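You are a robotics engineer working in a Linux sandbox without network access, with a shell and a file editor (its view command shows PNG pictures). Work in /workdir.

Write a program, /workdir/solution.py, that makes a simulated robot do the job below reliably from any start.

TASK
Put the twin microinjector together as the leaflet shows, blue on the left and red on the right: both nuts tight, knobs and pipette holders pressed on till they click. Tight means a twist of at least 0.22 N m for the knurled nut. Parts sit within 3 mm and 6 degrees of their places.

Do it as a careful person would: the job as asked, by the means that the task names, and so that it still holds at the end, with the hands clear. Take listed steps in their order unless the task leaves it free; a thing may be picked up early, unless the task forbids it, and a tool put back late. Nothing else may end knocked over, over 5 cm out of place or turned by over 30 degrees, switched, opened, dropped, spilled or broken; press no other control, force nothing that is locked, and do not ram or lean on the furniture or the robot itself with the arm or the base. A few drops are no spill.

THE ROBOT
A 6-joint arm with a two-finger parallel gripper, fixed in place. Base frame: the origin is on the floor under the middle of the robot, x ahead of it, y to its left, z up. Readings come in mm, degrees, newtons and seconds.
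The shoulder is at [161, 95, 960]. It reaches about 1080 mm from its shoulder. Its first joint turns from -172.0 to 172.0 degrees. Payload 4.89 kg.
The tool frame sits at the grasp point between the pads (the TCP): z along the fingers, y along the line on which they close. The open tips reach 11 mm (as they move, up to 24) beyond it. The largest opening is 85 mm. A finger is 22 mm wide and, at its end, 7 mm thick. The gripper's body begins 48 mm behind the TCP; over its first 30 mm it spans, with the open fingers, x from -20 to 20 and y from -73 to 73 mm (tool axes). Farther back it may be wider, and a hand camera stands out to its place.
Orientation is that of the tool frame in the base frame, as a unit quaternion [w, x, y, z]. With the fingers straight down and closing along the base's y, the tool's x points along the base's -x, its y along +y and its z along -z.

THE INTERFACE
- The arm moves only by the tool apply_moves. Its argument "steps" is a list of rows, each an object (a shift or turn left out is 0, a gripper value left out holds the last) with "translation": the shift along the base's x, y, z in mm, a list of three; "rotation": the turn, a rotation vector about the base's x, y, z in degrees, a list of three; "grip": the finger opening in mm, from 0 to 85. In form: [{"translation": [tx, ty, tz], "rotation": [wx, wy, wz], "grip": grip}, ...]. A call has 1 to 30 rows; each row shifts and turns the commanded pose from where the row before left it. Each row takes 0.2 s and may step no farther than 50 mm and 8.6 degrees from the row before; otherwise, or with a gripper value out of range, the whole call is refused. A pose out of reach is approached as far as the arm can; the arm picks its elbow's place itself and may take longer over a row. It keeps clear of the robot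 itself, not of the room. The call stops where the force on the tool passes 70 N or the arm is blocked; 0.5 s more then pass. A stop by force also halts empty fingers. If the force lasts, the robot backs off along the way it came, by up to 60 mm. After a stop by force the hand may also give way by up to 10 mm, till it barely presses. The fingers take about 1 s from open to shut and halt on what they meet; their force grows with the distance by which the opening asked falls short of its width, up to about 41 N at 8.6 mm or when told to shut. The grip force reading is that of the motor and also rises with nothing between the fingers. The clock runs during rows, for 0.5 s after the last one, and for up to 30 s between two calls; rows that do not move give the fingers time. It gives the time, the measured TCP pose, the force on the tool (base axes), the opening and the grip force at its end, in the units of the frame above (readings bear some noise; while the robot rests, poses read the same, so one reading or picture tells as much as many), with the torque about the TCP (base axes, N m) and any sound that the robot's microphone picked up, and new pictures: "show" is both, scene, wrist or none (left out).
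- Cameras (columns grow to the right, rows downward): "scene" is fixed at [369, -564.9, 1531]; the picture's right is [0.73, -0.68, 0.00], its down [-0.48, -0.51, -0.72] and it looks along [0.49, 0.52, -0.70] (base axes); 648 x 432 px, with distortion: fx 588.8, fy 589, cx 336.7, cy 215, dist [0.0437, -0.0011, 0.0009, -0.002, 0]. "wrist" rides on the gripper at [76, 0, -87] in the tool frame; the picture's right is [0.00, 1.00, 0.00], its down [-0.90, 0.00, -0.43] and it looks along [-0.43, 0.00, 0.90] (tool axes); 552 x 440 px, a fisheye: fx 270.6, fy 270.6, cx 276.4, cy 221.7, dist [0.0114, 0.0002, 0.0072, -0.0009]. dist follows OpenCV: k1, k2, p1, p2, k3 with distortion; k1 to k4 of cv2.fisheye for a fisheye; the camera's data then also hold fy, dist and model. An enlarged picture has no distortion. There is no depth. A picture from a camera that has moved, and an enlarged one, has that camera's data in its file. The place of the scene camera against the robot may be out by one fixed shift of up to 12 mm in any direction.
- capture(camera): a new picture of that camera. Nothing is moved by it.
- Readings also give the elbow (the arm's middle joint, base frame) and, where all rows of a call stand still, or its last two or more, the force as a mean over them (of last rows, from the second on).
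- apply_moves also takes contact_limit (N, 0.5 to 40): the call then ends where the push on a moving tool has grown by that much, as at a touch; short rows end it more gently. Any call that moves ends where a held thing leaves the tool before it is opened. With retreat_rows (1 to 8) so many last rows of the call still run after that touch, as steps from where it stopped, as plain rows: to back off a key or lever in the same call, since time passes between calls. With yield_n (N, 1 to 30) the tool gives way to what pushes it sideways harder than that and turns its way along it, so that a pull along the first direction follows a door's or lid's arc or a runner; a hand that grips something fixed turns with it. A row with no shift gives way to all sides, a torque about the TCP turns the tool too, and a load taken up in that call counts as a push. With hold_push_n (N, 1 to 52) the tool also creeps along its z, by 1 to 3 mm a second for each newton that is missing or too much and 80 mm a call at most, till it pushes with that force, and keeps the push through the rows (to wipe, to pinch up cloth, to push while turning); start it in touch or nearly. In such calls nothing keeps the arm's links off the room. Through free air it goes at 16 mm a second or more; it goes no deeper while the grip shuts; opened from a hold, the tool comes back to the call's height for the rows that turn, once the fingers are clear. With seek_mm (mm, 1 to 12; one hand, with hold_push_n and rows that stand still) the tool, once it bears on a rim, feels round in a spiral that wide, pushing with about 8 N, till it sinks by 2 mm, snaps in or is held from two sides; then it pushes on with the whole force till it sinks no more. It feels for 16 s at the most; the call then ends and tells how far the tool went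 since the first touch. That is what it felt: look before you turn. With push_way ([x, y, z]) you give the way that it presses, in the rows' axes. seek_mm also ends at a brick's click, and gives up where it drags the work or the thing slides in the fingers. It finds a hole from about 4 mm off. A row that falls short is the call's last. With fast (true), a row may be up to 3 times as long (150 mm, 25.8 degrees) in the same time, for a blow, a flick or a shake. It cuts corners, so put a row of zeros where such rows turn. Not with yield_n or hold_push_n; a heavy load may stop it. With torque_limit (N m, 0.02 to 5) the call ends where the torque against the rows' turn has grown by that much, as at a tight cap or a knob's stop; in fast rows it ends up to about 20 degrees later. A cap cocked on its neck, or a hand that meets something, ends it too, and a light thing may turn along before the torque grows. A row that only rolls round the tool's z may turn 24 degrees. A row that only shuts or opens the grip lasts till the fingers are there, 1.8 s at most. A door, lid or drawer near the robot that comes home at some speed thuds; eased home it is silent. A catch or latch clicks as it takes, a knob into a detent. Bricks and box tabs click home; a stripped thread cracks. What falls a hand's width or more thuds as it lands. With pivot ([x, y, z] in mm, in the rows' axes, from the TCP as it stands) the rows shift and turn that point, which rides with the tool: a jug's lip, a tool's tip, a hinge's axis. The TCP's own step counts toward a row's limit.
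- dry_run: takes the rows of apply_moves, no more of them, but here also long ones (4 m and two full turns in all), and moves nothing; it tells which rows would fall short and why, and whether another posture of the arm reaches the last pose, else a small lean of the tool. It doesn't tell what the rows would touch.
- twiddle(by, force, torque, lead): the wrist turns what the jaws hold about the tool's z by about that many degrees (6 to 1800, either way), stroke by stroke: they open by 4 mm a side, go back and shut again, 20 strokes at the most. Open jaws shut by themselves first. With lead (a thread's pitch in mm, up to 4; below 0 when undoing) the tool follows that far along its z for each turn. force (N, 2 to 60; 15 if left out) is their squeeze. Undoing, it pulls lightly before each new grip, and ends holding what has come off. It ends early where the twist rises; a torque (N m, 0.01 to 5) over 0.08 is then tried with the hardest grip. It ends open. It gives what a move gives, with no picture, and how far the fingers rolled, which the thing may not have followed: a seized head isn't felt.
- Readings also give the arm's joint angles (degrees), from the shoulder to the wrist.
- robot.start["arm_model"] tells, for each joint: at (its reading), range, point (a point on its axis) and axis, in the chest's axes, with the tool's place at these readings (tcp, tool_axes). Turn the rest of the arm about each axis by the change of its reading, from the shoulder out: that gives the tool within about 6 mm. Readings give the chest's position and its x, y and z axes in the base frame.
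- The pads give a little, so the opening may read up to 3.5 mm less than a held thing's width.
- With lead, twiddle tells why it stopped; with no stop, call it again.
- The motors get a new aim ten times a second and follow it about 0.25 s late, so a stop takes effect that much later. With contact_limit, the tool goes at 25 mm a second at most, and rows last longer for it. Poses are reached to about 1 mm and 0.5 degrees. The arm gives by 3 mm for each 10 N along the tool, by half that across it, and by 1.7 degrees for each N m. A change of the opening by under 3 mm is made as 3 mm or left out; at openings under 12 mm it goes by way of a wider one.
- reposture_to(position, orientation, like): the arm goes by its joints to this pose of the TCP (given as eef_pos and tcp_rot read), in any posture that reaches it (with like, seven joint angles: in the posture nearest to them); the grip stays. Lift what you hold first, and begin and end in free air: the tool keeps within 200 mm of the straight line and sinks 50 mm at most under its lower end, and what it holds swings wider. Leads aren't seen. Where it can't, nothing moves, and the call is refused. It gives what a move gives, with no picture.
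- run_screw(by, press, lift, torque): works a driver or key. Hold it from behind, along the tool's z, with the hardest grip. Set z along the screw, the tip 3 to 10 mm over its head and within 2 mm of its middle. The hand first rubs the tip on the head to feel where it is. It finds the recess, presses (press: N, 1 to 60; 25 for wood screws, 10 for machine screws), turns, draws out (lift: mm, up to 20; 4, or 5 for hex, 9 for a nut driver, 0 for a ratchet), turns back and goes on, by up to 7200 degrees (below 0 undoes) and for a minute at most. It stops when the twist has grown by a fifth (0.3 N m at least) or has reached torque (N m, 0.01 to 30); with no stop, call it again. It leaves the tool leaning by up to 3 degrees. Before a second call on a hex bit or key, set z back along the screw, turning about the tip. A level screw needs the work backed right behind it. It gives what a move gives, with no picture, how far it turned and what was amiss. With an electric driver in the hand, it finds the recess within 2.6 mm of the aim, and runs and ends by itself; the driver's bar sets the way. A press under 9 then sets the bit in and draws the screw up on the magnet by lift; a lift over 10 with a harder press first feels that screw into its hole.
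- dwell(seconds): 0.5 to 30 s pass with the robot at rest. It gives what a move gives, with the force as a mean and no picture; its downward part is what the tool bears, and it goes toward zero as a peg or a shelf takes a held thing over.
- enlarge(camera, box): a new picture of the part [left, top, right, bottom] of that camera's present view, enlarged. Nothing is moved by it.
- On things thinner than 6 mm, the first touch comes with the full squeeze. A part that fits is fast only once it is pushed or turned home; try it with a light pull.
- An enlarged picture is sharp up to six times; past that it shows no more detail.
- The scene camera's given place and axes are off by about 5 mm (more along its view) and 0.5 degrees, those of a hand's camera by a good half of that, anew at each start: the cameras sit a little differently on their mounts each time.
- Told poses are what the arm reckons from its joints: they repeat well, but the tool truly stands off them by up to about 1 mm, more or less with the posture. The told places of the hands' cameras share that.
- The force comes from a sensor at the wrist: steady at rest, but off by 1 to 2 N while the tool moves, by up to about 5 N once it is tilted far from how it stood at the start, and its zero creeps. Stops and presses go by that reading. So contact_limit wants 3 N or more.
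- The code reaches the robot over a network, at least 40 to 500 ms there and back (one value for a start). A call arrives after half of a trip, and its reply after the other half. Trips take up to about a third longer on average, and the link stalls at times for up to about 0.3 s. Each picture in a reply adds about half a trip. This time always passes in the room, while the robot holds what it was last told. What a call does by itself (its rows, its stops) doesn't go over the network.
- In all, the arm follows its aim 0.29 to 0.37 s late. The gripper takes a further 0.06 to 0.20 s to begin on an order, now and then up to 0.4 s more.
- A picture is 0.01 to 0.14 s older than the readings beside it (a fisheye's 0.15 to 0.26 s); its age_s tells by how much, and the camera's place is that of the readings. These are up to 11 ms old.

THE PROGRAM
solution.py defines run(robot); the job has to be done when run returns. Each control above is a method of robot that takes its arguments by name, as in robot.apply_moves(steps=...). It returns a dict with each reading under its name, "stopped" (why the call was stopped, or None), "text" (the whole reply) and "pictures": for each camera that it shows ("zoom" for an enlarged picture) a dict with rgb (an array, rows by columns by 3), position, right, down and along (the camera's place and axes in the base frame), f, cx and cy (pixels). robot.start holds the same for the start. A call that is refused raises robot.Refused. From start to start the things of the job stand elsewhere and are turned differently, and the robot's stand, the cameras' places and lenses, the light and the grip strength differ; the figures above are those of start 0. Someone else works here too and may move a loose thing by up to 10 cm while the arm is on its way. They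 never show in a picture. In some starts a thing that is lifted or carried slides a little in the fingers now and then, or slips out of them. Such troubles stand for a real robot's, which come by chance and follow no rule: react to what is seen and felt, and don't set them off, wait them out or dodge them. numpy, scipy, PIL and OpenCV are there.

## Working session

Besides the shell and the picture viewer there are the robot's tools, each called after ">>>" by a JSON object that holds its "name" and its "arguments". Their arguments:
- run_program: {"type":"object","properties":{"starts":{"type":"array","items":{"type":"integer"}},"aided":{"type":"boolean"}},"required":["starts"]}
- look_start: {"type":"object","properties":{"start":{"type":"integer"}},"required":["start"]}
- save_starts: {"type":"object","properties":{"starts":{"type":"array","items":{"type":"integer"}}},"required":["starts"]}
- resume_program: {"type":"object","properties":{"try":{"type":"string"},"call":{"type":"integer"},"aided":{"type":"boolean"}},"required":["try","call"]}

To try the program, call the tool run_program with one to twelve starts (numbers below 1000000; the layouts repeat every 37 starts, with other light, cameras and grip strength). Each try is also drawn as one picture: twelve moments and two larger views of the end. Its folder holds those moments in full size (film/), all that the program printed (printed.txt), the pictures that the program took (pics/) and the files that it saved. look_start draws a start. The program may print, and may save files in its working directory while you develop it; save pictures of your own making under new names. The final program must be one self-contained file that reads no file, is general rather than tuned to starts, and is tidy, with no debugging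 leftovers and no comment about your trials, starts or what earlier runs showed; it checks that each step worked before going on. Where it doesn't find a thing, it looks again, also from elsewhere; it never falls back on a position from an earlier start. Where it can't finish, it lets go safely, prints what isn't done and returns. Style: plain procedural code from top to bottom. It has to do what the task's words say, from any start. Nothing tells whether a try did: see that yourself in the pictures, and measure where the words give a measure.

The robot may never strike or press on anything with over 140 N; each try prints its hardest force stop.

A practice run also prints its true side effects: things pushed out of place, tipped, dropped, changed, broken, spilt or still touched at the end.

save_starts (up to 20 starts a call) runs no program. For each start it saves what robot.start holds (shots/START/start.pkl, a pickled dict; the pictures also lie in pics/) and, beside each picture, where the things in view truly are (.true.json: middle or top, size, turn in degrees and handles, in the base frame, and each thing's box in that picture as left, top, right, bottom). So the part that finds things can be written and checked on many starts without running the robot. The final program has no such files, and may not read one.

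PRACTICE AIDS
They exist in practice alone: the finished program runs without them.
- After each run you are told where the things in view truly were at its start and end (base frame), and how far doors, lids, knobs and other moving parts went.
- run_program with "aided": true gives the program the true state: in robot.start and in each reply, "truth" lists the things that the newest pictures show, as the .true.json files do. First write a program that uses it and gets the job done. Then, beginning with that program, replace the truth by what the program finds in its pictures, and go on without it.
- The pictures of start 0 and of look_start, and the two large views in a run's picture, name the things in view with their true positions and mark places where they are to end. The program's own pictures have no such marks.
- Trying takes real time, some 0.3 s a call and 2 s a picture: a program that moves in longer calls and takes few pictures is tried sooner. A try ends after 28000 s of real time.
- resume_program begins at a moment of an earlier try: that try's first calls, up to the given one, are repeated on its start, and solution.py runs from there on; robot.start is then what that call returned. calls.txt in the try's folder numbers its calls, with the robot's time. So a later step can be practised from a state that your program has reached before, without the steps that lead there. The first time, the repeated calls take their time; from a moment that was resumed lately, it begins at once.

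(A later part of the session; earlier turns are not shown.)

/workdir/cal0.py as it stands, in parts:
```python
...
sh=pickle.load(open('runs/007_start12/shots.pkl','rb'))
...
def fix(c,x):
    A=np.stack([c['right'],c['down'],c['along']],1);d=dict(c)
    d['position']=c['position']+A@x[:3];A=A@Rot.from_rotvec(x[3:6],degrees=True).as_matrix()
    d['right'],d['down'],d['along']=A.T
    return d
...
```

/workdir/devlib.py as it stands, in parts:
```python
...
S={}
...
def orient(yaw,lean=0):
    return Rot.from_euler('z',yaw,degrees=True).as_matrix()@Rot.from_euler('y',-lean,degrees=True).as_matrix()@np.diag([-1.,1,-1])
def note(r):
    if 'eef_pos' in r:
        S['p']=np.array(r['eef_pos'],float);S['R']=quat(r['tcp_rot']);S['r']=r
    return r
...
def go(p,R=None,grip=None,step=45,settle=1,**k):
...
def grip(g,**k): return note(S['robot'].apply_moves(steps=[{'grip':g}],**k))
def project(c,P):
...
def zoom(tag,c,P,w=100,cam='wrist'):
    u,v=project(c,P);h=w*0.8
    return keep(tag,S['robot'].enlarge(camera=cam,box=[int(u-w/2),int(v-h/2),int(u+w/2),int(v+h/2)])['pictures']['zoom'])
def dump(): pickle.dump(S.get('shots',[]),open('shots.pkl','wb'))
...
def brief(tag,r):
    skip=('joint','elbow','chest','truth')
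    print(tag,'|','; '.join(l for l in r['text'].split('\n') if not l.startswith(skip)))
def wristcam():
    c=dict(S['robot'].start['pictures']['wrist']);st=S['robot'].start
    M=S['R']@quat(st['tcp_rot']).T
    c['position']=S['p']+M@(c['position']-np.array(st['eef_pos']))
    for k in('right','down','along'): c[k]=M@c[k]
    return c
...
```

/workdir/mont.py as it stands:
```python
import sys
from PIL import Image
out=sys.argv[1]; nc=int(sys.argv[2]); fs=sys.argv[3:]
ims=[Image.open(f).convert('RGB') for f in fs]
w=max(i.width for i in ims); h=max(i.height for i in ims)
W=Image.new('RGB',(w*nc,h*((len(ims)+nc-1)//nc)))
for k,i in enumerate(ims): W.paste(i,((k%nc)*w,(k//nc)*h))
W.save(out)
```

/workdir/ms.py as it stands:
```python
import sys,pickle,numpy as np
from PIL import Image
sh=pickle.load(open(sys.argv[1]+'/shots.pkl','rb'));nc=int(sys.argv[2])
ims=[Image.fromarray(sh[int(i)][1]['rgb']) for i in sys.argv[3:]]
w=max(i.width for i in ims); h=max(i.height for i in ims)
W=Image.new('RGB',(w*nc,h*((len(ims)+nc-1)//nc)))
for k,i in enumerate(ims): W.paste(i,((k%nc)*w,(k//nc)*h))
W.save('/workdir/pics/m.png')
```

```bash
cd /workdir; cat > prof.py <<'E'
import pickle,numpy as np,cv2
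from cal0 import sh,fix
from devlib import *
from scipy.ndimage import maximum_filter
x=np.load('cal12.npy')
def grads(c):
    g=cv2.GaussianBlur(c['rgb'].astype(np.float32),(0,0),1.5)
    return cv2.Sobel(g,-1,1,0)/8,cv2.Sobel(g,-1,0,1)/8
def emap(c,G,cen,rs,zs):
    az=np.arctan2(*(c['position'][:2]-cen)[::-1]);a=az+np.radians(np.linspace(-100,100,41))
    e=np.stack([np.cos(a),np.sin(a),0*a],1);t=np.stack([-np.sin(a),np.cos(a),0*a],1)
    P=np.r_[cen,0]+rs[None,:,None,None]*e+zs[:,None,None,None]*np.array([0,0,1.])
    u=project(c,P);d=project(c,P+.1*t)-u;d/=np.linalg.norm(d,axis=-1,keepdims=True)
    U=u.reshape(-1,len(a),2).astype(np.float32);d=d.reshape(-1,len(a),2)
    out=[]
    for k in range(0,len(U),30000):
        gx=cv2.remap(G[0],U[k:k+30000],None,cv2.INTER_LINEAR);gy=cv2.remap(G[1],U[k:k+30000],None,cv2.INTER_LINEAR);dd=d[k:k+30000]
        v=np.linalg.norm(gx*dd[...,1:]-gy*dd[...,:1],axis=-1)-np.linalg.norm(gx*dd[...,:1]+gy*dd[...,1:],axis=-1)
        out.append(np.sqrt(np.clip(v,0,None)).mean(1))
    return np.concatenate(out).reshape(len(zs),len(rs))
items=[('ring',12,(644,150),14,743,752),('nut',15,(698,214),22,743,771),('knob',18,(781,173),22,743,762),('pip',21,(835,235),10,743,840),('barrel',24,(880,102),16,743,806),('piston',27,(805,17),12,743,806),('spig',30,(715,-35),19,765,801),('sock',33,(670,-2),12,765,795)]
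from scipy.optimize import minimize
for name,i0,cen,rm,z0,z1 in items:
    cs=[fix(sh[i][1],x[:6]) for i in range(i0,i0+3)];Gs=[grads(c) for c in cs]
    rs=np.arange(1.5,rm,.25);zs=np.arange(z0-2,z1+2,.5)
    def sc(cc): return (sum(emap(c,G,cc,rs,zs) for c,G in zip(cs,Gs))**6).mean()
    cen=np.array(cen,float)
    if name in('spig','sock'):
        cand=[cen+[a,b] for a in range(-4,5) for b in range(-4,5)];cen=max(cand,key=sc)
    cen=minimize(lambda cc:-sc(cc),cen+[-.3,-.6],method='Nelder-Mead',options=dict(initial_simplex=cen+np.array([[0,0],[-1,0],[0,-1]]),xatol=.05,fatol=1e9)).x
    rs=np.arange(1.5,rm,.1);zs=np.arange(z0-2,z1+2,.2)
    M=sum(emap(c,G,cen,rs,zs) for c,G in zip(cs,Gs))/3
    pk=np.argwhere((M==maximum_filter(M,(7,7))));pk=sorted(pk,key=lambda p:-M[tuple(p)])[:16]
    print(name,cen.round(2),' '.join('(%.1f,%.1f:%.1f)'%(rs[b],zs[a]-z0,M[a,b]) for a,b in pk))
E
time python3 prof.py
```

```text
ring [643.54 149.11] (6.4,6.4:4.2) (13.6,6.4:3.5) (13.6,0.2:3.2) (7.4,7.6:2.8) (6.2,-0.6:2.4) (6.3,1.6:2.1) (1.5,2.2:1.6) (2.7,3.2:1.6) (4.9,-1.8:1.5) (10.1,3.0:1.4) (9.0,2.0:1.3) (12.5,10.8:1.2) (4.9,0.2:1.1) (4.4,-0.2:1.1) (9.9,10.8:0.9) (2.7,-1.6:0.9)
nut [697.51 212.95] (12.4,26.6:5.7) (19.6,26.8:3.7) (12.4,20.0:2.7) (21.4,24.8:2.4) (12.4,16.0:2.4) (19.7,23.0:2.3) (7.7,22.2:2.1) (8.6,23.0:2.1) (21.2,28.8:2.1) (6.3,21.0:2.1) (6.8,21.4:2.1) (4.3,19.2:2.0) (21.6,0.2:1.9) (12.4,13.0:1.9) (12.1,8.0:1.5) (19.9,-1.8:1.5)
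knob [780.68 172.14] (11.0,18.4:4.6) (10.9,17.4:4.6) (19.1,18.0:2.3) (20.9,15.4:2.2) (10.9,9.6:2.1) (2.7,10.2:2.0) (21.0,-1.0:2.0) (3.9,11.2:2.0) (1.7,9.4:2.0) (10.6,5.6:1.9) (19.2,13.6:1.9) (4.8,12.0:1.9) (6.0,13.0:1.8) (6.4,13.4:1.8) (7.4,14.2:1.8) (10.9,11.4:1.7)
pip [834.81 233.78] (2.8,85.6:4.4) (9.2,20.6:3.6) (6.7,21.6:3.2) (5.0,19.4:2.9) (6.9,18.0:2.8) (2.9,94.2:2.7) (8.2,19.4:2.6) (6.9,38.4:2.6) (6.9,40.2:2.6) (5.0,53.4:2.5) (6.7,27.0:2.5) (6.9,42.2:2.5) (6.8,36.0:2.5) (6.8,32.4:2.4) (6.7,30.8:2.3) (5.0,15.8:2.3)
barrel [879.66 101.04] (14.3,2.2:4.3) (11.6,25.6:3.4) (11.5,43.6:3.4) (11.7,19.6:3.4) (11.7,31.8:3.3) (14.1,-1.4:3.3) (11.6,49.8:3.2) (10.8,55.2:3.2) (11.6,55.8:3.2) (11.6,37.8:3.2) (11.0,18.8:3.1) (10.9,24.8:3.1) (10.8,49.0:3.0) (10.9,43.0:3.0) (10.8,30.8:2.9) (10.3,24.2:2.8)
piston [804.6  16.1] (10.9,39.6:3.5) (11.0,51.0:2.9) (4.4,56.4:2.6) (4.6,61.2:2.6) (10.3,50.4:2.4) (10.3,52.0:2.3) (4.5,51.4:2.2) (3.1,62.8:2.2) (11.1,47.4:2.1) (11.1,45.2:2.0) (3.0,59.6:2.0) (2.4,54.0:1.9) (4.6,64.2:1.8) (1.9,31.4:1.8) (7.2,2.0:1.7) (7.2,0.6:1.7)
spig [715.47 -32.71] (16.5,15.2:3.0) (16.4,-0.4:2.8) (1.5,0.2:2.4) (4.5,11.2:2.3) (5.9,6.2:2.3) (2.2,10.8:2.2) (6.2,15.2:2.2) (1.5,-2.0:2.2) (2.2,9.8:2.2) (16.7,11.4:2.2) (16.7,9.4:2.1) (16.7,12.4:2.1) (16.7,10.4:2.1) (6.1,12.4:2.0) (16.7,7.4:2.0) (6.2,32.6:2.0)
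sock [665.17  -4.86] (3.9,19.0:4.4) (4.9,19.8:3.9) (8.6,-0.2:2.9) (3.6,14.6:2.9) (9.0,18.8:2.8) (7.5,-1.2:2.7) (8.0,19.8:2.6) (9.6,0.2:2.5) (3.7,16.8:2.5) (8.0,22.2:2.4) (8.0,18.0:2.4) (6.5,-2.0:2.1) (4.9,17.6:2.0) (4.0,23.2:2.0) (3.6,11.0:1.9) (9.0,20.4:1.9)
real	0m26.390s
user	0m26.806s
sys	0m1.441s
```

```bash
cd /workdir
cat > ex4.py <<'E'
def tip(g): return 11+np.sqrt(56.7**2-(g/2-5.5)**2)-43
def sc(tag,P,w=110):
    zoom(tag,S['robot'].start['pictures']['scene'],P,w,'scene')
def pick(tag,P,z,d,sq,yaw=0):
    go([S['p'][0],S['p'][1],930]);go([P[0],P[1],930],orient(yaw),grip=d+14)
    go([P[0],P[1],z+15]);brief(tag+' down',go([P[0],P[1],z],contact_limit=8))
    brief(tag+' grip',grip(max(0,d-sq)))
    go([P[0],P[1],930]);brief(tag+' up',S['r'])
    zoom(tag,wristcam(),S['p']+[0,0,-20],200)
def put(tag,P,z,drop,lim=8):
    go([P[0],P[1],930],orient(0));go([P[0],P[1],z+drop+6],settle=2)
    zoom(tag,wristcam(),S['p']+[0,0,-20],200)
    for zz in list(np.arange(z+drop+2,z,-max(3,drop/5)))+[z,z-2,z-4]:
        r=go([P[0],P[1],zz],contact_limit=lim)
        print(tag,'to',zz,r['eef_pos'],r['wrist_force'],r['torque'],r['stopped'])
        if r['stopped']: break
    brief(tag+' end',r)
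def run(robot):
    S['robot']=robot;note(robot.start)
    T={}
    for t in robot.start['truth']: T.setdefault(t['name'],[]).append(np.array(t['centre']))
    B=T['injector base'][0];o=np.array([-.3,-.8,0])
    sp=B+[16,48,0]+o
    pick('ring',T['seal ring'][0]+o,768.3,27,3)
    put('ring',sp,806.3,19)
    grip(40);go(S['p']+[0,0,100]);sc('ring',sp+[0,0,20])
    pick('barrel',T['injector barrel'][0]+o,802,23,5)
    put('barrel',sp,848,11)
    grip(40);go(S['p']+[0,0,100]);sc('barrel',sp+[0,0,40])
    pick('nut',T['knurled nut'][0]+o,783,42,6)
    put('nut',sp,821,70)
    sc('nut',sp+[0,0,40])
    dump()
E
cat devlib.py ex4.py > solution.py
```

```text
(no output)
```

>>> {"name": "run_program", "arguments": {"starts": [12], "aided": true}}

```text
start 12: the program ran to its end; ended at 103 s after 62 calls; force stops 0; side effects: mi nut blue is still touched; picture: runs/008_start12/film.png
truly, at the start (base frame, mm): seal ring middle [644.0, 150.0, 747.0], turned 18.0 degrees; injector barrel middle [880.0, 102.0, 774.0], turned 44.0 degrees; blue piston middle [805.0, 17.0, 774.0], turned -103.0 degrees; seal ring middle [707.0, -239.0, 747.0], turned 147.0 degrees; injector barrel middle [751.0, -321.0, 774.0], turned 12.0 degrees; red piston middle [886.0, -326.0, 774.0], turned 6.0 degrees; knurled nut middle [698.0, 214.0, 756.0], turned -52.0 degrees; blue knob middle [781.0, 173.0, 752.0], turned -154.0 degrees; blue pipette holder middle [835.0, 235.0, 793.0], turned -90.0 degrees; knurled nut middle [819.0, -223.0, 756.0], turned -161.0 degrees; red knob middle [810.0, -407.0, 752.0], turned 158.0 degrees; red pipette holder middle [805.0, -320.0, 793.0], turned -90.0 degrees; injector base middle [700.0, -80.0, 771.0], turned -90.0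 degrees; injector kit board middle [775.0, -80.0, 761.0], turned -90.0 degrees
truly, at the end (base frame, mm): injector barrel middle [716.0, -32.0, 820.0], turned 45.0 degrees; blue piston middle [805.0, 17.0, 774.0], turned -103.0 degrees; seal ring middle [707.0, -239.0, 747.0], turned 147.0 degrees; injector barrel middle [751.0, -321.0, 774.0], turned 12.0 degrees; red piston middle [886.0, -326.0, 774.0], turned 6.0 degrees; knurled nut middle [716.0, -32.0, 790.0], turned -51.0 degrees; blue knob middle [781.0, 173.0, 752.0], turned -154.0 degrees; blue pipette holder middle [835.0, 235.0, 793.0], turned -90.0 degrees; knurled nut middle [819.0, -223.0, 756.0], turned -161.0 degrees; red knob middle [810.0, -407.0, 752.0], turned 158.0 degrees; red pipette holder middle [805.0, -320.0, 793.0], turned -90.0 degrees; injector base middle [700.0, -80.0, 771.0], turned -90.0 degrees; injector kit board middle [775.0, -80.0, 761.0], turned -90.0 degrees; microinjector leaflet middle [1042.0, -100.0, 868.0], turned -90.0 degrees
el to 849 [715.5, -33.1, 848.7] [-0.1, -0.1, -0.1] [0.03, -0.01, 0.01] None
barrel to 848 [715.5, -33.1, 847.7] [0.1, 0.5, 1.1] [-0.08, 0.02, 0.0] None
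barrel to 846 [715.4, -33.0, 847.6] [0.4, 0.7, 0.6] [-0.06, 0.04, 0.01] stopped in row 2: the force on the tool changed by as much as was asked; the commanded pose now lies on the row's line, as far along as the tool got
barrel end | time_s: 63.8; eef_pos: [715.4, -33.0, 847.6]; tcp_rot: [0.0, 0.0, 1.0, 0.001]; wrist_force: [0.4, 0.7, 0.6]; torque: [-0.06, 0.04, 0.01]; finger_gap: 22.1; grip_force: 22.8; stopped in row 2: the force on the tool changed by as much as was asked; the commanded pose now lies on the row's line, as far along as the tool got
shot 5 barrel
nut down | time_s: 76.1; eef_pos: [697.9, 212.8, 782.7]; tcp_rot: [0.001, 0.0, 1.0, 0.001]; wrist_force: [0.1, 0.4, 0.3]; torque: [-0.03, 0.0, 0.01]; finger_gap: 56.4; grip_force: 0.0
nut grip | time_s: 78.7; eef_pos: [697.9, 212.8, 782.9]; tcp_rot: [0.001, 0.0, 1.0, 0.001]; wrist_force: [0.2, -0.1, 0.6]; mean force: [0.3, 0.13, 0.37]; torque: [0.01, 0.01, 0.02]; finger_gap: 42.0; grip_force: 28.2
nut up | time_s: 80.9; eef_pos: [697.9, 212.8, 930.6]; tcp_rot: [0.001, 0.0, 1.0, 0.001]; wrist_force: [0.2, 0.4, -1.2]; torque: [-0.05, 0.02, -0.01]; finger_gap: 42.0; grip_force: 27.8
shot 6 nut
shot 7 nut
nut to 893.0 [715.8, -33.2, 893.2] [0.2, 0.3, -0.1] [-0.03, 0.02, 0.0] None
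nut to 879.0 [715.8, -33.2, 878.9] [0.4, 0.4, -0.3] [-0.04, 0.05, 0.01] None
nut to 865.0 [716.0, -33.4, 865.0] [0.0, -0.3, 0.0] [0.05, -0.01, 0.01] None
nut to 851.0 [716.2, -33.2, 851.3] [0.4, 0.2, -0.1] [-0.01, 0.07, 0.01] None
nut to 837.0 [716.3, -33.4, 836.7] [-0.1, 0.2, 0.2] [0.0, 0.01, 0.01] None
nut to 823.0 [716.0, -33.3, 823.1] [0.1, 0.5, 0.2] [-0.07, 0.03, 0.01] None
nut to 821 [716.0, -33.1, 820.8] [0.2, 0.4, 0.1] [-0.05, 0.03, 0.0] None
nut to 819 [716.0, -33.1, 818.7] [0.7, 0.4, -0.1] [0.03, 0.05, 0.01] None
nut to 817 [715.8, -32.6, 817.2] [0.1, 0.6, 0.2] [-0.01, 0.04, 0.01] stopped in row 2: the force on the tool changed by as much as was asked; the commanded pose now lies on the row's line, as far along as the tool got
nut end | time_s: 101.9; eef_pos: [715.8, -32.6, 817.2]; tcp_rot: [0.0, 0.0, 1.0, 0.002]; wrist_force: [0.1, 0.6, 0.2]; torque: [-0.01, 0.04, 0.01]; finger_gap: 42.0; grip_force: 27.9; stopped in row 2: the force on the tool changed by as much as was asked; the commanded pose now lies on the row's line, as far along as the tool got
shot 8 nut
```

```bash
cd /workdir; d=$(ls -d runs/* | tail -1); cut -c1-330 $d/printed.txt; python3 ms.py $d 3 0 1 2 3 4 5 6 7 8
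```

```text
ring down | time_s: 7.8; eef_pos: [643.8, 148.7, 768.7]; tcp_rot: [0.001, 0.001, 1.0, 0.001]; wrist_force: [0.2, -0.3, 0.9]; torque: [0.05, 0.03, 0.0]; finger_gap: 40.8; grip_force: 0.1
ring grip | time_s: 9.2; eef_pos: [643.8, 148.7, 768.9]; tcp_rot: [0.001, 0.001, 1.0, 0.001]; wrist_force: [-0.2, 0.3, 0.5]; mean force: [0.13, 0.0, 0.71]; torque: [-0.01, -0.03, 0.0]; finger_gap: 25.2; grip_force: 5.2
ring up | time_s: 11.4; eef_pos: [643.6, 148.6, 930.1]; tcp_rot: [0.001, 0.001, 1.0, 0.001]; wrist_force: [0.5, 0.3, -0.2]; torque: [-0.03, 0.08, 0.0]; finger_gap: 25.2; grip_force: 4.9
shot 0 ring
shot 1 ring
ring to 827.3 [715.7, -33.2, 826.9] [0.1, -0.2, 0.5] [0.03, 0.01, 0.0] None
ring to 823.5 [715.8, -32.9, 823.0] [-0.2, 0.0, 0.3] [0.03, -0.01, 0.01] None
ring to 819.7 [715.7, -32.8, 819.1] [0.2, 0.0, 0.6] [0.0, 0.03, 0.01] None
ring to 815.9000000000001 [715.8, -32.6, 815.8] [0.1, 0.2, 0.7] [-0.02, 0.02, 0.01] None
ring to 812.1000000000001 [716.0, -32.5, 812.2] [0.0, -0.3, 0.6] [0.05, -0.01, 0.01] None
ring to 808.3000000000002 [715.8, -32.6, 807.9] [0.1, 0.0, 0.4] [0.0, 0.0, 0.01] None
ring to 806.3 [715.9, -32.7, 806.3] [0.1, 0.4, 1.8] [-0.04, 0.05, 0.02] None
ring to 804.3 [715.9, -32.7, 806.3] [-0.8, 0.3, 5.1] [0.02, 0.04, 0.0] None
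ring to 802.3 [716.0, -32.7, 805.9] [-1.5, 0.8, 8.5] [-0.03, 0.04, 0.07] None
ring end | time_s: 30.7; eef_pos: [716.0, -32.7, 805.9]; tcp_rot: [0.001, 0.0, 1.0, 0.001]; wrist_force: [-1.5, 0.8, 8.5]; torque: [-0.03, 0.04, 0.07]; finger_gap: 26.4; grip_force: 10.2
shot 2 ring
barrel down | time_s: 43.5; eef_pos: [880.0, 100.9, 801.5]; tcp_rot: [0.0, 0.0, 1.0, 0.001]; wrist_force: [-0.1, -0.1, 0.6]; torque: [0.03, -0.01, 0.0]; finger_gap: 36.8; grip_force: 0.0
barrel grip | time_s: 45.7; eef_pos: [880.0, 100.9, 801.6]; tcp_rot: [0.001, 0.0, 1.0, 0.001]; wrist_force: [0.0, 0.1, 0.7]; mean force: [0.06, 0.1, 0.57]; torque: [0.02, -0.01, 0.02]; finger_gap: 22.3; grip_force: 23.1
barrel up | time_s: 47.5; eef_pos: [879.4, 101.0, 930.1]; tcp_rot: [0.0, 0.0, 1.0, 0.001]; wrist_force: [0.3, 0.6, -1.3]; torque: [-0.09, 0.04, -0.01]; finger_gap: 22.3; grip_force: 23.4
shot 3 barrel
shot 4 barrel
barrel to 861 [715.5, -33.1, 861.4] [0.3, 0.5, 0.0] [-0.06, 0.05, 0.0] None
barrel to 858 [715.8, -33.0, 858.0] [-0.1, 0.1, 0.1] [0.0, -0.01, 0.0] None
barrel to 855 [715.4, -33.2, 854.7] [-0.1, 0.8, 0.2] [-0.11, -0.02, -0.01] None
barrel to 852 [715.5, -33.0, 851.7] [-0.2, 0.5, 0.2] [-0.06, -0.04, 0.01] None
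barrel to 849 [715.5, -33.1, 848.7] [-0.1, -0.1, -0.1] [0.03, -0.01, 0.01] None
barrel to 848 [715.5, -33.1, 847.7] [0.1, 0.5, 1.1] [-0.08, 0.02, 0.0] None
barrel to 846 [715.4, -33.0, 847.6] [0.4, 0.7, 0.6] [-0.06, 0.04, 0.01] stopped in row 2: the force on the tool changed by as much as was asked; the commanded pose now lies on the row's line, as far along as the tool got
barrel end | time_s: 63.8; eef_pos: [715.4, -33.0, 847.6]; tcp_rot: [0.0, 0.0, 1.0, 0.001]; wrist_force: [0.4, 0.7, 0.6]; torque: [-0.06, 0.04, 0.01]; finger_gap: 22.1; grip_force: 22.8; stopped in row 2: the force on the tool changed by as much as was asked; the commanded pose now lies on the row's line, as far along as the too
shot 5 barrel
nut down | time_s: 76.1; eef_pos: [697.9, 212.8, 782.7]; tcp_rot: [0.001, 0.0, 1.0, 0.001]; wrist_force: [0.1, 0.4, 0.3]; torque: [-0.03, 0.0, 0.01]; finger_gap: 56.4; grip_force: 0.0
nut grip | time_s: 78.7; eef_pos: [697.9, 212.8, 782.9]; tcp_rot: [0.001, 0.0, 1.0, 0.001]; wrist_force: [0.2, -0.1, 0.6]; mean force: [0.3, 0.13, 0.37]; torque: [0.01, 0.01, 0.02]; finger_gap: 42.0; grip_force: 28.2
nut up | time_s: 80.9; eef_pos: [697.9, 212.8, 930.6]; tcp_rot: [0.001, 0.0, 1.0, 0.001]; wrist_force: [0.2, 0.4, -1.2]; torque: [-0.05, 0.02, -0.01]; finger_gap: 42.0; grip_force: 27.8
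shot 6 nut
shot 7 nut
nut to 893.0 [715.8, -33.2, 893.2] [0.2, 0.3, -0.1] [-0.03, 0.02, 0.0] None
nut to 879.0 [715.8, -33.2, 878.9] [0.4, 0.4, -0.3] [-0.04, 0.05, 0.01] None
nut to 865.0 [716.0, -33.4, 865.0] [0.0, -0.3, 0.0] [0.05, -0.01, 0.01] None
nut to 851.0 [716.2, -33.2, 851.3] [0.4, 0.2, -0.1] [-0.01, 0.07, 0.01] None
nut to 837.0 [716.3, -33.4, 836.7] [-0.1, 0.2, 0.2] [0.0, 0.01, 0.01] None
nut to 823.0 [716.0, -33.3, 823.1] [0.1, 0.5, 0.2] [-0.07, 0.03, 0.01] None
nut to 821 [716.0, -33.1, 820.8] [0.2, 0.4, 0.1] [-0.05, 0.03, 0.0] None
nut to 819 [716.0, -33.1, 818.7] [0.7, 0.4, -0.1] [0.03, 0.05, 0.01] None
nut to 817 [715.8, -32.6, 817.2] [0.1, 0.6, 0.2] [-0.01, 0.04, 0.01] stopped in row 2: the force on the tool changed by as much as was asked; the commanded pose now lies on the row's line, as far along as the tool got
nut end | time_s: 101.9; eef_pos: [715.8, -32.6, 817.2]; tcp_rot: [0.0, 0.0, 1.0, 0.002]; wrist_force: [0.1, 0.6, 0.2]; torque: [-0.01, 0.04, 0.01]; finger_gap: 42.0; grip_force: 27.9; stopped in row 2: the force on the tool changed by as much as was asked; the commanded pose now lies on the row's line, as far along as the tool 
shot 8 nut
```

View /workdir/pics/m.png

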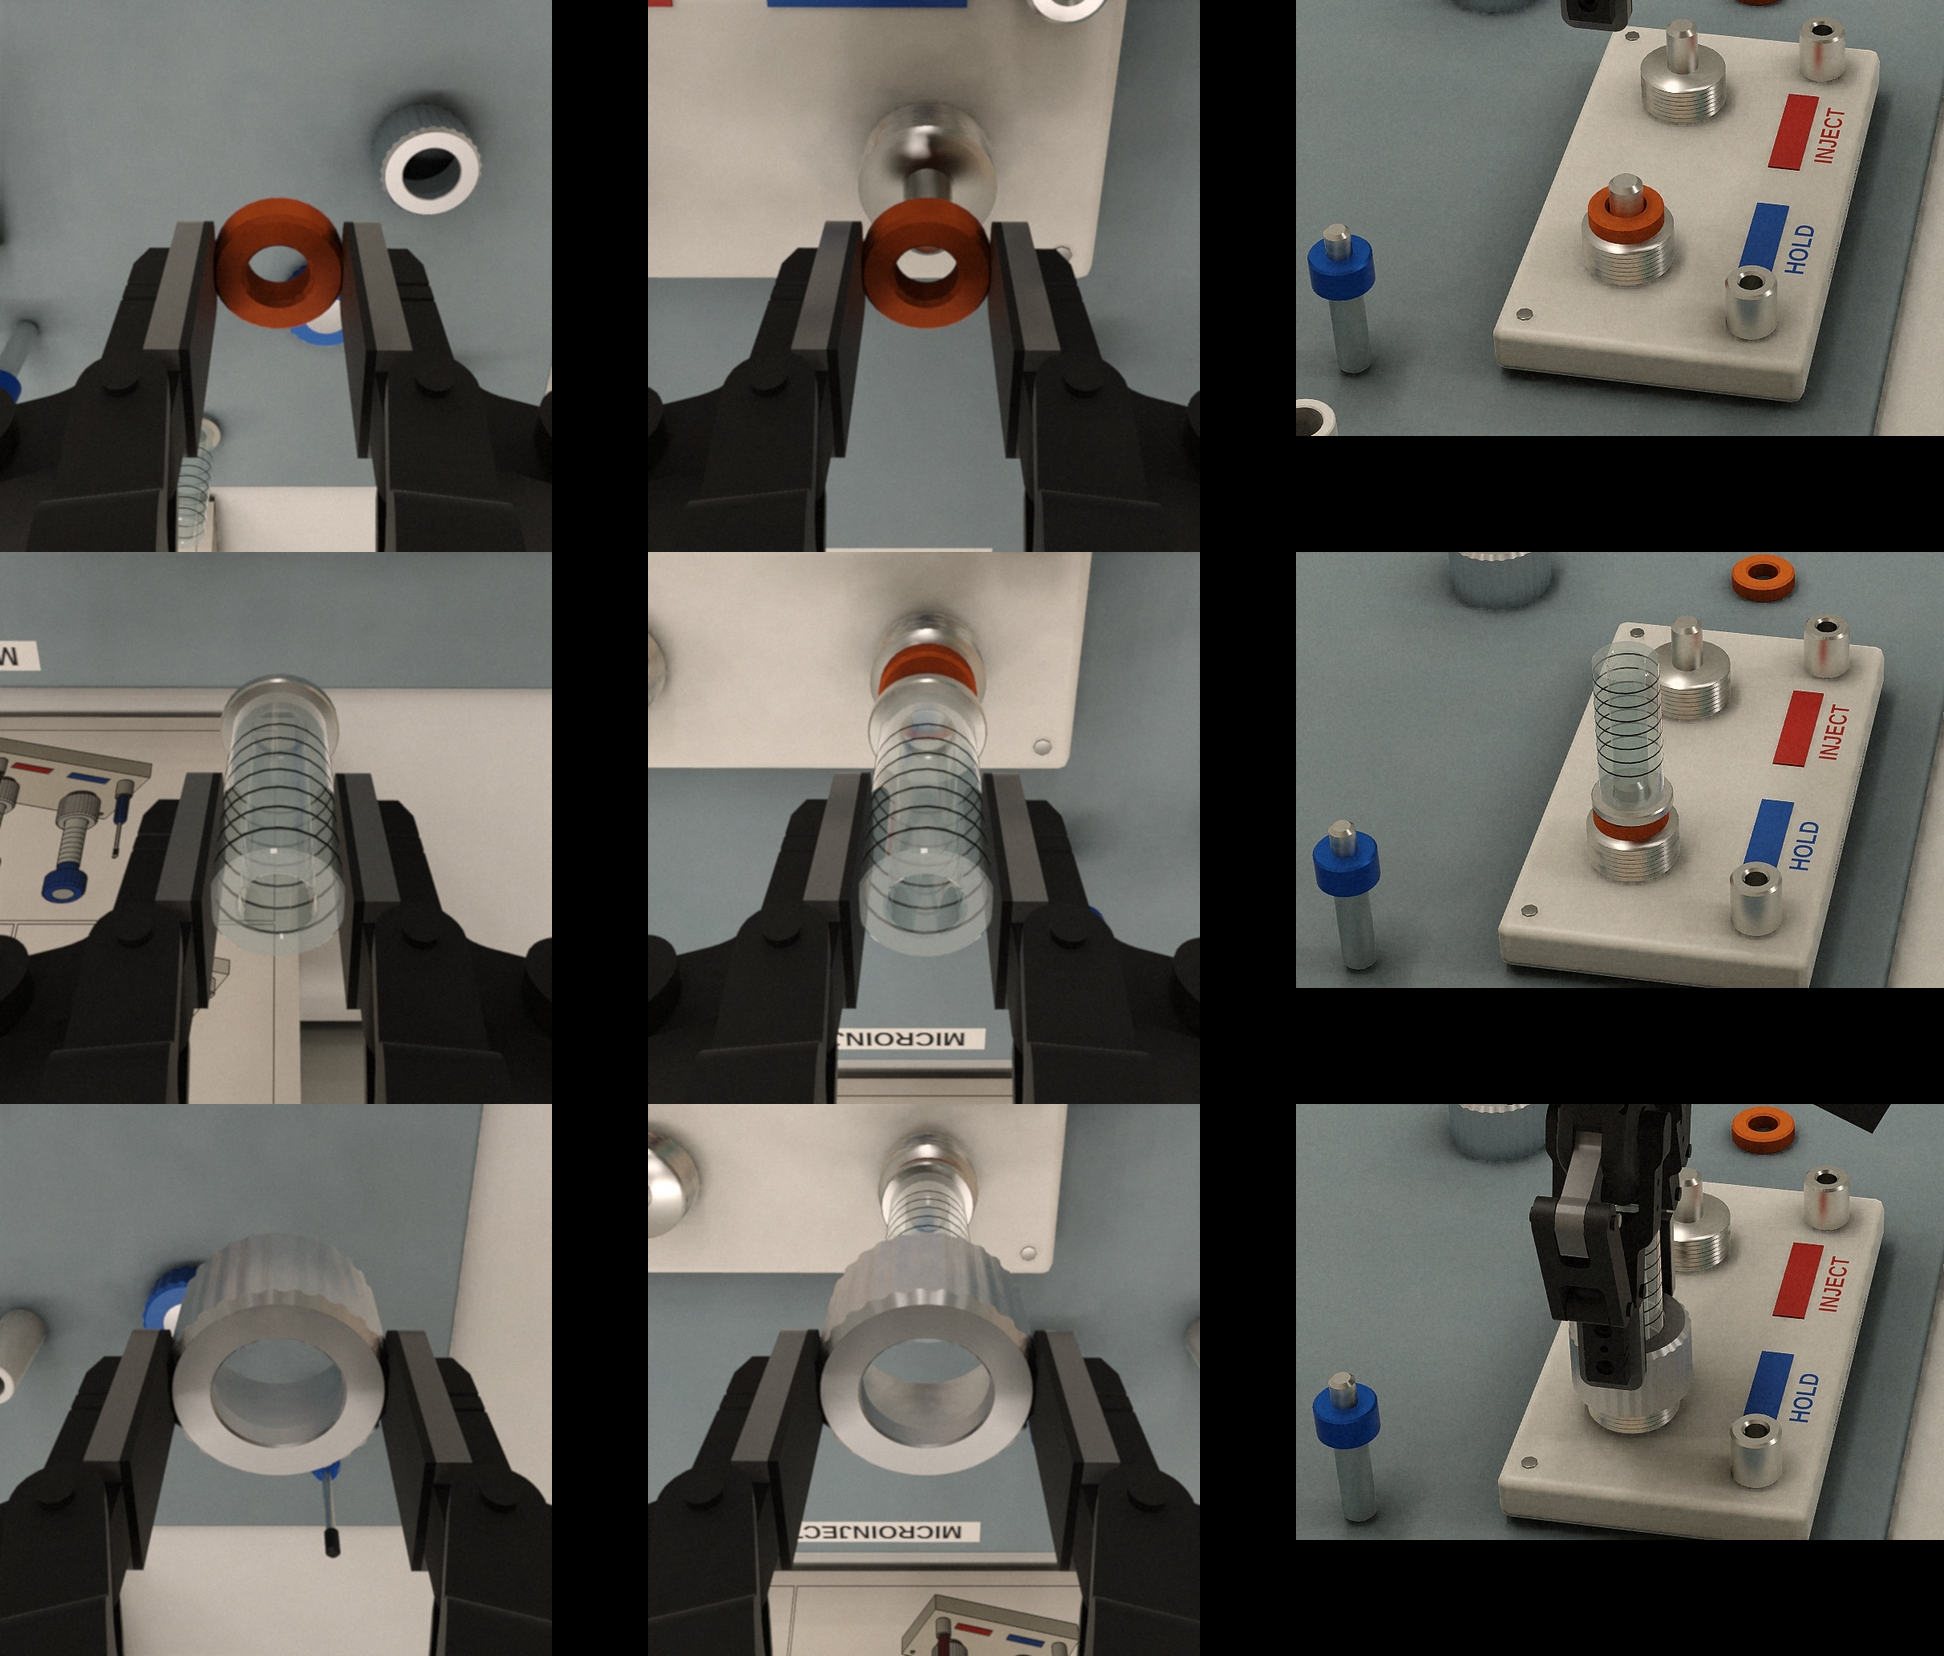

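```bash
cd /workdir; tail -3 runs/008_start12/calls.txt; python3 - <<'E'
s=open('/workdir/ex4.py').read()
s=s[:s.index('def run')]
s=s.replace("""        print(tag,'to',zz,r['eef_pos'],r['wrist_force'],r['torque'],r['stopped'])""","""        print(tag,'to',round(zz,1),r['eef_pos'],r['wrist_force'],r['torque'],r['stopped'] and 'STOP',[k for k in r if 'sound' in k or 'hear' in k])""")
s+='''
def run(robot):
    S['robot']=robot
    r=note(robot.apply_moves(steps=[{}],show='both'));robot.start.update(r)
    o=np.array([-.3,-.8,0]);B=np.array([700,-80,771]);sp=B+[16,48,0]+o
    for i in range(6):
        r=note(robot.twiddle(by=360,force=20,torque=0.3,lead=2));brief('tw',r)
        if i==0: print(list(r))
        if 'twist' in r['text'] and 'no stop' not in r['text']: break
    sc('nut',sp+[0,0,40])
    dump()
'''
open('/workdir/ex5.py','w').write(s)
E
cat devlib.py ex5.py > solution.py
```

```text
60 100.3 s apply_moves
61 101.9 s apply_moves
62 102.4 s enlarge
```

>>> {"name": "resume_program", "arguments": {"try": "runs/008_start12", "call": 62, "aided": true}}

```text
start 12: the program ran to its end; ended at 216 s after 6 calls; force stops 0; side effects: none; picture: runs/009_start12/film.png
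truly, at the start (base frame, mm): seal ring middle [644.0, 150.0, 747.0], turned 18.0 degrees; injector barrel middle [880.0, 102.0, 774.0], turned 44.0 degrees; blue piston middle [805.0, 17.0, 774.0], turned -103.0 degrees; seal ring middle [707.0, -239.0, 747.0], turned 147.0 degrees; injector barrel middle [751.0, -321.0, 774.0], turned 12.0 degrees; red piston middle [886.0, -326.0, 774.0], turned 6.0 degrees; knurled nut middle [698.0, 214.0, 756.0], turned -52.0 degrees; blue knob middle [781.0, 173.0, 752.0], turned -154.0 degrees; blue pipette holder middle [835.0, 235.0, 793.0], turned -90.0 degrees; knurled nut middle [819.0, -223.0, 756.0], turned -161.0 degrees; red knob middle [810.0, -407.0, 752.0], turned 158.0 degrees; red pipette holder middle [805.0, -320.0, 793.0], turned -90.0 degrees; injector base middle [700.0, -80.0, 771.0], turned -90.0 degrees; injector kit board middle [775.0, -80.0, 761.0], turned -90.0 degrees
truly, at the end (base frame, mm): injector barrel middle [716.0, -32.0, 820.0], turned 45.0 degrees; blue piston middle [805.0, 17.0, 774.0], turned -103.0 degrees; seal ring middle [707.0, -239.0, 747.0], turned 147.0 degrees; injector barrel middle [751.0, -321.0, 774.0], turned 12.0 degrees; red piston middle [886.0, -326.0, 774.0], turned 6.0 degrees; knurled nut middle [716.0, -32.0, 784.0], turned -61.0 degrees; blue knob middle [781.0, 173.0, 752.0], turned -154.0 degrees; blue pipette holder middle [835.0, 235.0, 793.0], turned -90.0 degrees; knurled nut middle [819.0, -223.0, 756.0], turned -161.0 degrees; red knob middle [810.0, -407.0, 752.0], turned 158.0 degrees; red pipette holder middle [805.0, -320.0, 793.0], turned -90.0 degrees; injector base middle [700.0, -80.0, 771.0], turned -90.0 degrees; injector kit board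 middle [775.0, -80.0, 761.0], turned -90.0 degrees; microinjector leaflet middle [1042.0, -100.0, 868.0], turned -90.0 degrees
tw | time_s: 135.4; eef_pos: [714.8, -32.9, 815.7]; tcp_rot: [-0.001, -0.003, 1.0, 0.007]; wrist_force: [0.5, 0.1, -0.1]; mean force: [0.35, 0.15, -0.28]; torque: [0.0, 0.06, 0.0]; finger_gap: 61.9; grip_force: 0.1; fingers rolled: 360.0; strokes: 4
['stopped', 'text', 'time_s', 'eef_pos', 'tcp_rot', 'wrist_force', 'mean force', 'torque', 'finger_gap', 'grip_force', 'joint angles', 'elbow', 'chest position', 'chest axes', 'fingers rolled', 'strokes', 'truth', 'pictures']
tw | time_s: 168.6; eef_pos: [715.4, -32.9, 814.5]; tcp_rot: [0.0, -0.003, 1.0, 0.007]; wrist_force: [0.3, -0.1, 0.0]; mean force: [0.32, 0.44, -0.14]; torque: [0.03, 0.03, 0.0]; finger_gap: 61.2; grip_force: 0.0; fingers rolled: 360.0; strokes: 4
tw | time_s: 201.6; eef_pos: [715.6, -33.1, 813.7]; tcp_rot: [-0.002, -0.009, 1.0, 0.007]; wrist_force: [0.1, 0.2, -0.4]; mean force: [0.45, 0.29, -0.13]; torque: [-0.02, 0.01, 0.0]; finger_gap: 60.8; grip_force: 0.0; fingers rolled: 360.0; strokes: 4
tw | time_s: 215.5; eef_pos: [715.6, -33.0, 814.2]; tcp_rot: [-0.002, 0.124, 0.992, 0.004]; wrist_force: [0.8, 0.7, -0.3]; mean force: [0.63, 0.59, -0.17]; torque: [-0.07, 0.1, -0.01]; finger_gap: 60.8; grip_force: 0.1; fingers rolled: 8.0; strokes: 2; stopped: the twist at the wrist rose to the torque asked for
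shot 0 nut
```

```bash
cd /workdir; cat runs/009_start12/calls.txt | tail -4; python3 - <<'E'
s=open('/workdir/ex5.py').read()
s=s[:s.index('def run')]
s+='''
def press(tag,n,dz=1.5):
    for i in range(n):
        r=note(S['robot'].apply_moves(steps=[{'translation':[0,0,-dz]},{},{}]))
        ex={k:r[k] for k in r if k not in('stopped','text','time_s','eef_pos','tcp_rot','wrist_force','mean force','torque','finger_gap','grip_force','joint angles','elbow','chest position','chest axes','truth','pictures') and 'joints' not in k}
        print(tag,r['eef_pos'],r['mean force'],r['finger_gap'],ex,r['stopped'])
        if r['mean force'][2]>45 or r['stopped']: break
    S['cp']=S['p'].copy();go(S['p'])
def run(robot):
    S['robot']=robot
    r=note(robot.apply_moves(steps=[{}],show='both'));robot.start.update(r)
    o=np.array([-.3,-.8,0]);B=np.array([700,-80,771]);sp=B+[16,48,0]+o
    brief('g',grip(0))
    for i in range(5):
        r=note(robot.apply_moves(steps=[{'rotation':[0,0,-1.0]},{},{}]));print(r['tcp_rot'],r['torque'])
        if abs(r['torque'][2])>0.3:break
    grip(60);S['cp'],S['cR']=S['p'],S['R']
    go(S['p']+[0,0,120]);sc('nut',sp+[0,0,40])
    pick('piston',np.array([805,17,0])+o,743+41+24,22,9)
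    put('piston',sp,851+25,42)
    grip(40);go(S['p']+[0,0,100]);sc('piston',sp+[0,0,60])
    def pk(tag,P,z,d,sq):
        go([S['p'][0],S['p'][1],980]);go([P[0],P[1],980],orient(0),grip=d+14)
        go([P[0],P[1],z+15]);brief(tag+' down',go([P[0],P[1],z],contact_limit=8))
        brief(tag+' grip',grip(0))
        go([P[0],P[1],z+40],step=8);go([P[0],P[1],980]);brief(tag+' up',S['r'])
        zoom(tag,wristcam(),S['p']+[0,0,-20],200)
    pk('knob',np.array([781,173,0])+o,743+3+22.5,41,9)
    go([sp[0],sp[1],980]);go([sp[0],sp[1],910]);brief('touch',go([sp[0],sp[1],880],contact_limit=5))
    press('knob',16)
    sc('knob',sp+[0,0,80])
    grip(60);go(S['p']+[0,0,100]);sc('knob',sp+[0,0,60])
    pk('pip',np.array([835,235,0])+o,743+24+24,13,9)
    sc('pip',S['p']+[0,0,-20])
    so=B+[-34.5,76,0]+o
    go([so[0],so[1],980]);go([so[0],so[1],930],orient(-60));sc('pip',so+[0,0,90],160)
    dump()
'''
open('/workdir/ex6.py','w').write(s)
E
cat devlib.py ex6.py > solution.py
```

```text
65 168.6 s twiddle
66 201.6 s twiddle
67 215.5 s twiddle
68 216.1 s enlarge
```

>>> {"name": "resume_program", "arguments": {"try": "runs/009_start12", "call": 68}}

```text
start 12: the program ran to its end; ended at 343 s after 72 calls; force stops 0; side effects: mi holder blue is still touched; picture: runs/010_start12/film.png
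truly, at the start (base frame, mm): seal ring middle [644.0, 150.0, 747.0], turned 18.0 degrees; injector barrel middle [880.0, 102.0, 774.0], turned 44.0 degrees; blue piston middle [805.0, 17.0, 774.0], turned -103.0 degrees; seal ring middle [707.0, -239.0, 747.0], turned 147.0 degrees; injector barrel middle [751.0, -321.0, 774.0], turned 12.0 degrees; red piston middle [886.0, -326.0, 774.0], turned 6.0 degrees; knurled nut middle [698.0, 214.0, 756.0], turned -52.0 degrees; blue knob middle [781.0, 173.0, 752.0], turned -154.0 degrees; blue pipette holder middle [835.0, 235.0, 793.0], turned -90.0 degrees; knurled nut middle [819.0, -223.0, 756.0], turned -161.0 degrees; red knob middle [810.0, -407.0, 752.0], turned 158.0 degrees; red pipette holder middle [805.0, -320.0, 793.0], turned -90.0 degrees; injector base middle [700.0, -80.0, 771.0], turned -90.0 degrees; injector kit board middle [775.0, -80.0, 761.0], turned -90.0 degrees
truly, at the end (base frame, mm): injector barrel middle [716.0, -32.0, 820.0], turned 44.0 degrees; blue piston middle [716.0, -32.0, 842.0], turned -103.0 degrees; seal ring middle [707.0, -239.0, 747.0], turned 147.0 degrees; injector barrel middle [751.0, -321.0, 774.0], turned 12.0 degrees; red piston middle [886.0, -326.0, 774.0], turned 6.0 degrees; knurled nut middle [716.0, -32.0, 784.0], turned -61.0 degrees; blue knob middle [840.0, 110.0, 752.0], turned -160.0 degrees; blue pipette holder middle [665.0, -4.0, 932.0], turned -150.0 degrees; knurled nut middle [819.0, -223.0, 756.0], turned -161.0 degrees; red knob middle [810.0, -407.0, 752.0], turned 158.0 degrees; red pipette holder middle [805.0, -320.0, 793.0], turned -90.0 degrees; injector base middle [700.0, -80.0, 771.0], turned -90.0 degrees; injector kit board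 middle [775.0, -80.0, 761.0], turned -90.0 degrees; microinjector leaflet middle [1042.0, -100.0, 868.0], turned -90.0 degrees
.02]; finger_gap: 55.2; grip_force: 0.0
knob grip | time_s: 275.3; eef_pos: [780.7, 172.1, 768.4]; tcp_rot: [0.002, 0.001, 1.0, 0.002]; wrist_force: [1.0, 1.3, 0.8]; mean force: [0.7, 0.87, 0.76]; torque: [-0.18, 0.14, 0.01]; finger_gap: 0.0; grip_force: 39.8
knob up | time_s: 279.7; eef_pos: [780.6, 172.2, 980.0]; tcp_rot: [0.002, 0.001, 1.0, 0.002]; wrist_force: [0.2, 0.8, -0.9]; torque: [-0.09, 0.03, -0.01]; finger_gap: 0.0; grip_force: 39.3
shot 4 knob
touch | time_s: 286.6; eef_pos: [715.7, -33.0, 896.6]; tcp_rot: [0.002, 0.002, 1.0, 0.002]; wrist_force: [0.7, 0.3, 1.7]; torque: [-0.07, 0.04, 0.01]; finger_gap: 0.0; grip_force: 38.5; stopped in row 1: the force on the tool changed by as much as was asked; the commanded pose now lies on the row's line, as far along as the tool got
knob [715.6, -33.0, 896.6] [-0.45, 0.75, 4.57] 0.0 {} None
knob [715.7, -33.1, 896.5] [-0.56, 0.78, 6.9] 0.0 {} None
knob [715.7, -33.1, 896.5] [-1.48, 1.0, 9.2] 0.0 {} None
knob [715.7, -33.1, 896.5] [-2.41, 1.26, 13.38] 0.0 {} None
knob [715.7, -33.1, 896.5] [-2.86, 1.43, 15.58] 0.0 {} None
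knob [715.7, -33.1, 896.5] [-3.79, 1.62, 19.63] 0.0 {} None
knob [715.7, -33.1, 896.5] [-4.36, 1.76, 21.83] 0.0 {} None
knob [715.7, -33.1, 896.4] [-5.16, 1.94, 25.83] 0.0 {} None
knob [715.7, -33.1, 896.4] [-5.74, 2.1, 28.08] 0.0 {} None
knob [715.8, -33.1, 896.4] [-6.59, 2.33, 32.2] 0.0 {} None
knob [715.8, -33.1, 896.4] [-7.04, 2.45, 34.37] 0.0 {} None
knob [715.9, -33.1, 896.4] [-7.66, 0.23, 38.3] 0.0 {} None
knob [715.9, -33.2, 896.4] [-8.5, 2.55, 40.66] 0.0 {} None
knob [716.0, -33.1, 896.3] [-9.13, 0.48, 44.46] 0.0 {} None
knob [715.9, -33.1, 896.3] [-7.38, 1.04, 45.98] 0.0 {} None
shot 5 knob
shot 6 knob
pip down | time_s: 328.3; eef_pos: [835.5, 234.9, 790.3]; tcp_rot: [0.004, -0.003, 1.0, -0.002]; wrist_force: [0.0, 0.9, 3.3]; torque: [-0.13, 0.04, -0.01]; finger_gap: 26.8; grip_force: 0.1; stopped in row 1: the force on the tool changed by as much as was asked; the commanded pose now lies on the row's line, as far along as the tool got
pip grip | time_s: 330.2; eef_pos: [835.1, 234.7, 790.4]; tcp_rot: [0.001, -0.003, 1.0, -0.003]; wrist_force: [0.3, 1.0, 3.3]; mean force: [0.41, 0.75, 3.16]; torque: [-0.15, 0.05, -0.01]; finger_gap: 13.2; grip_force: 48.4
pip up | time_s: 334.8; eef_pos: [833.8, 233.8, 979.1]; tcp_rot: [-0.001, -0.003, 1.0, -0.002]; wrist_force: [0.2, 0.6, -0.4]; torque: [-0.08, 0.01, -0.01]; finger_gap: 13.2; grip_force: 48.7
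shot 7 pip
shot 8 pip
shot 9 pip
```

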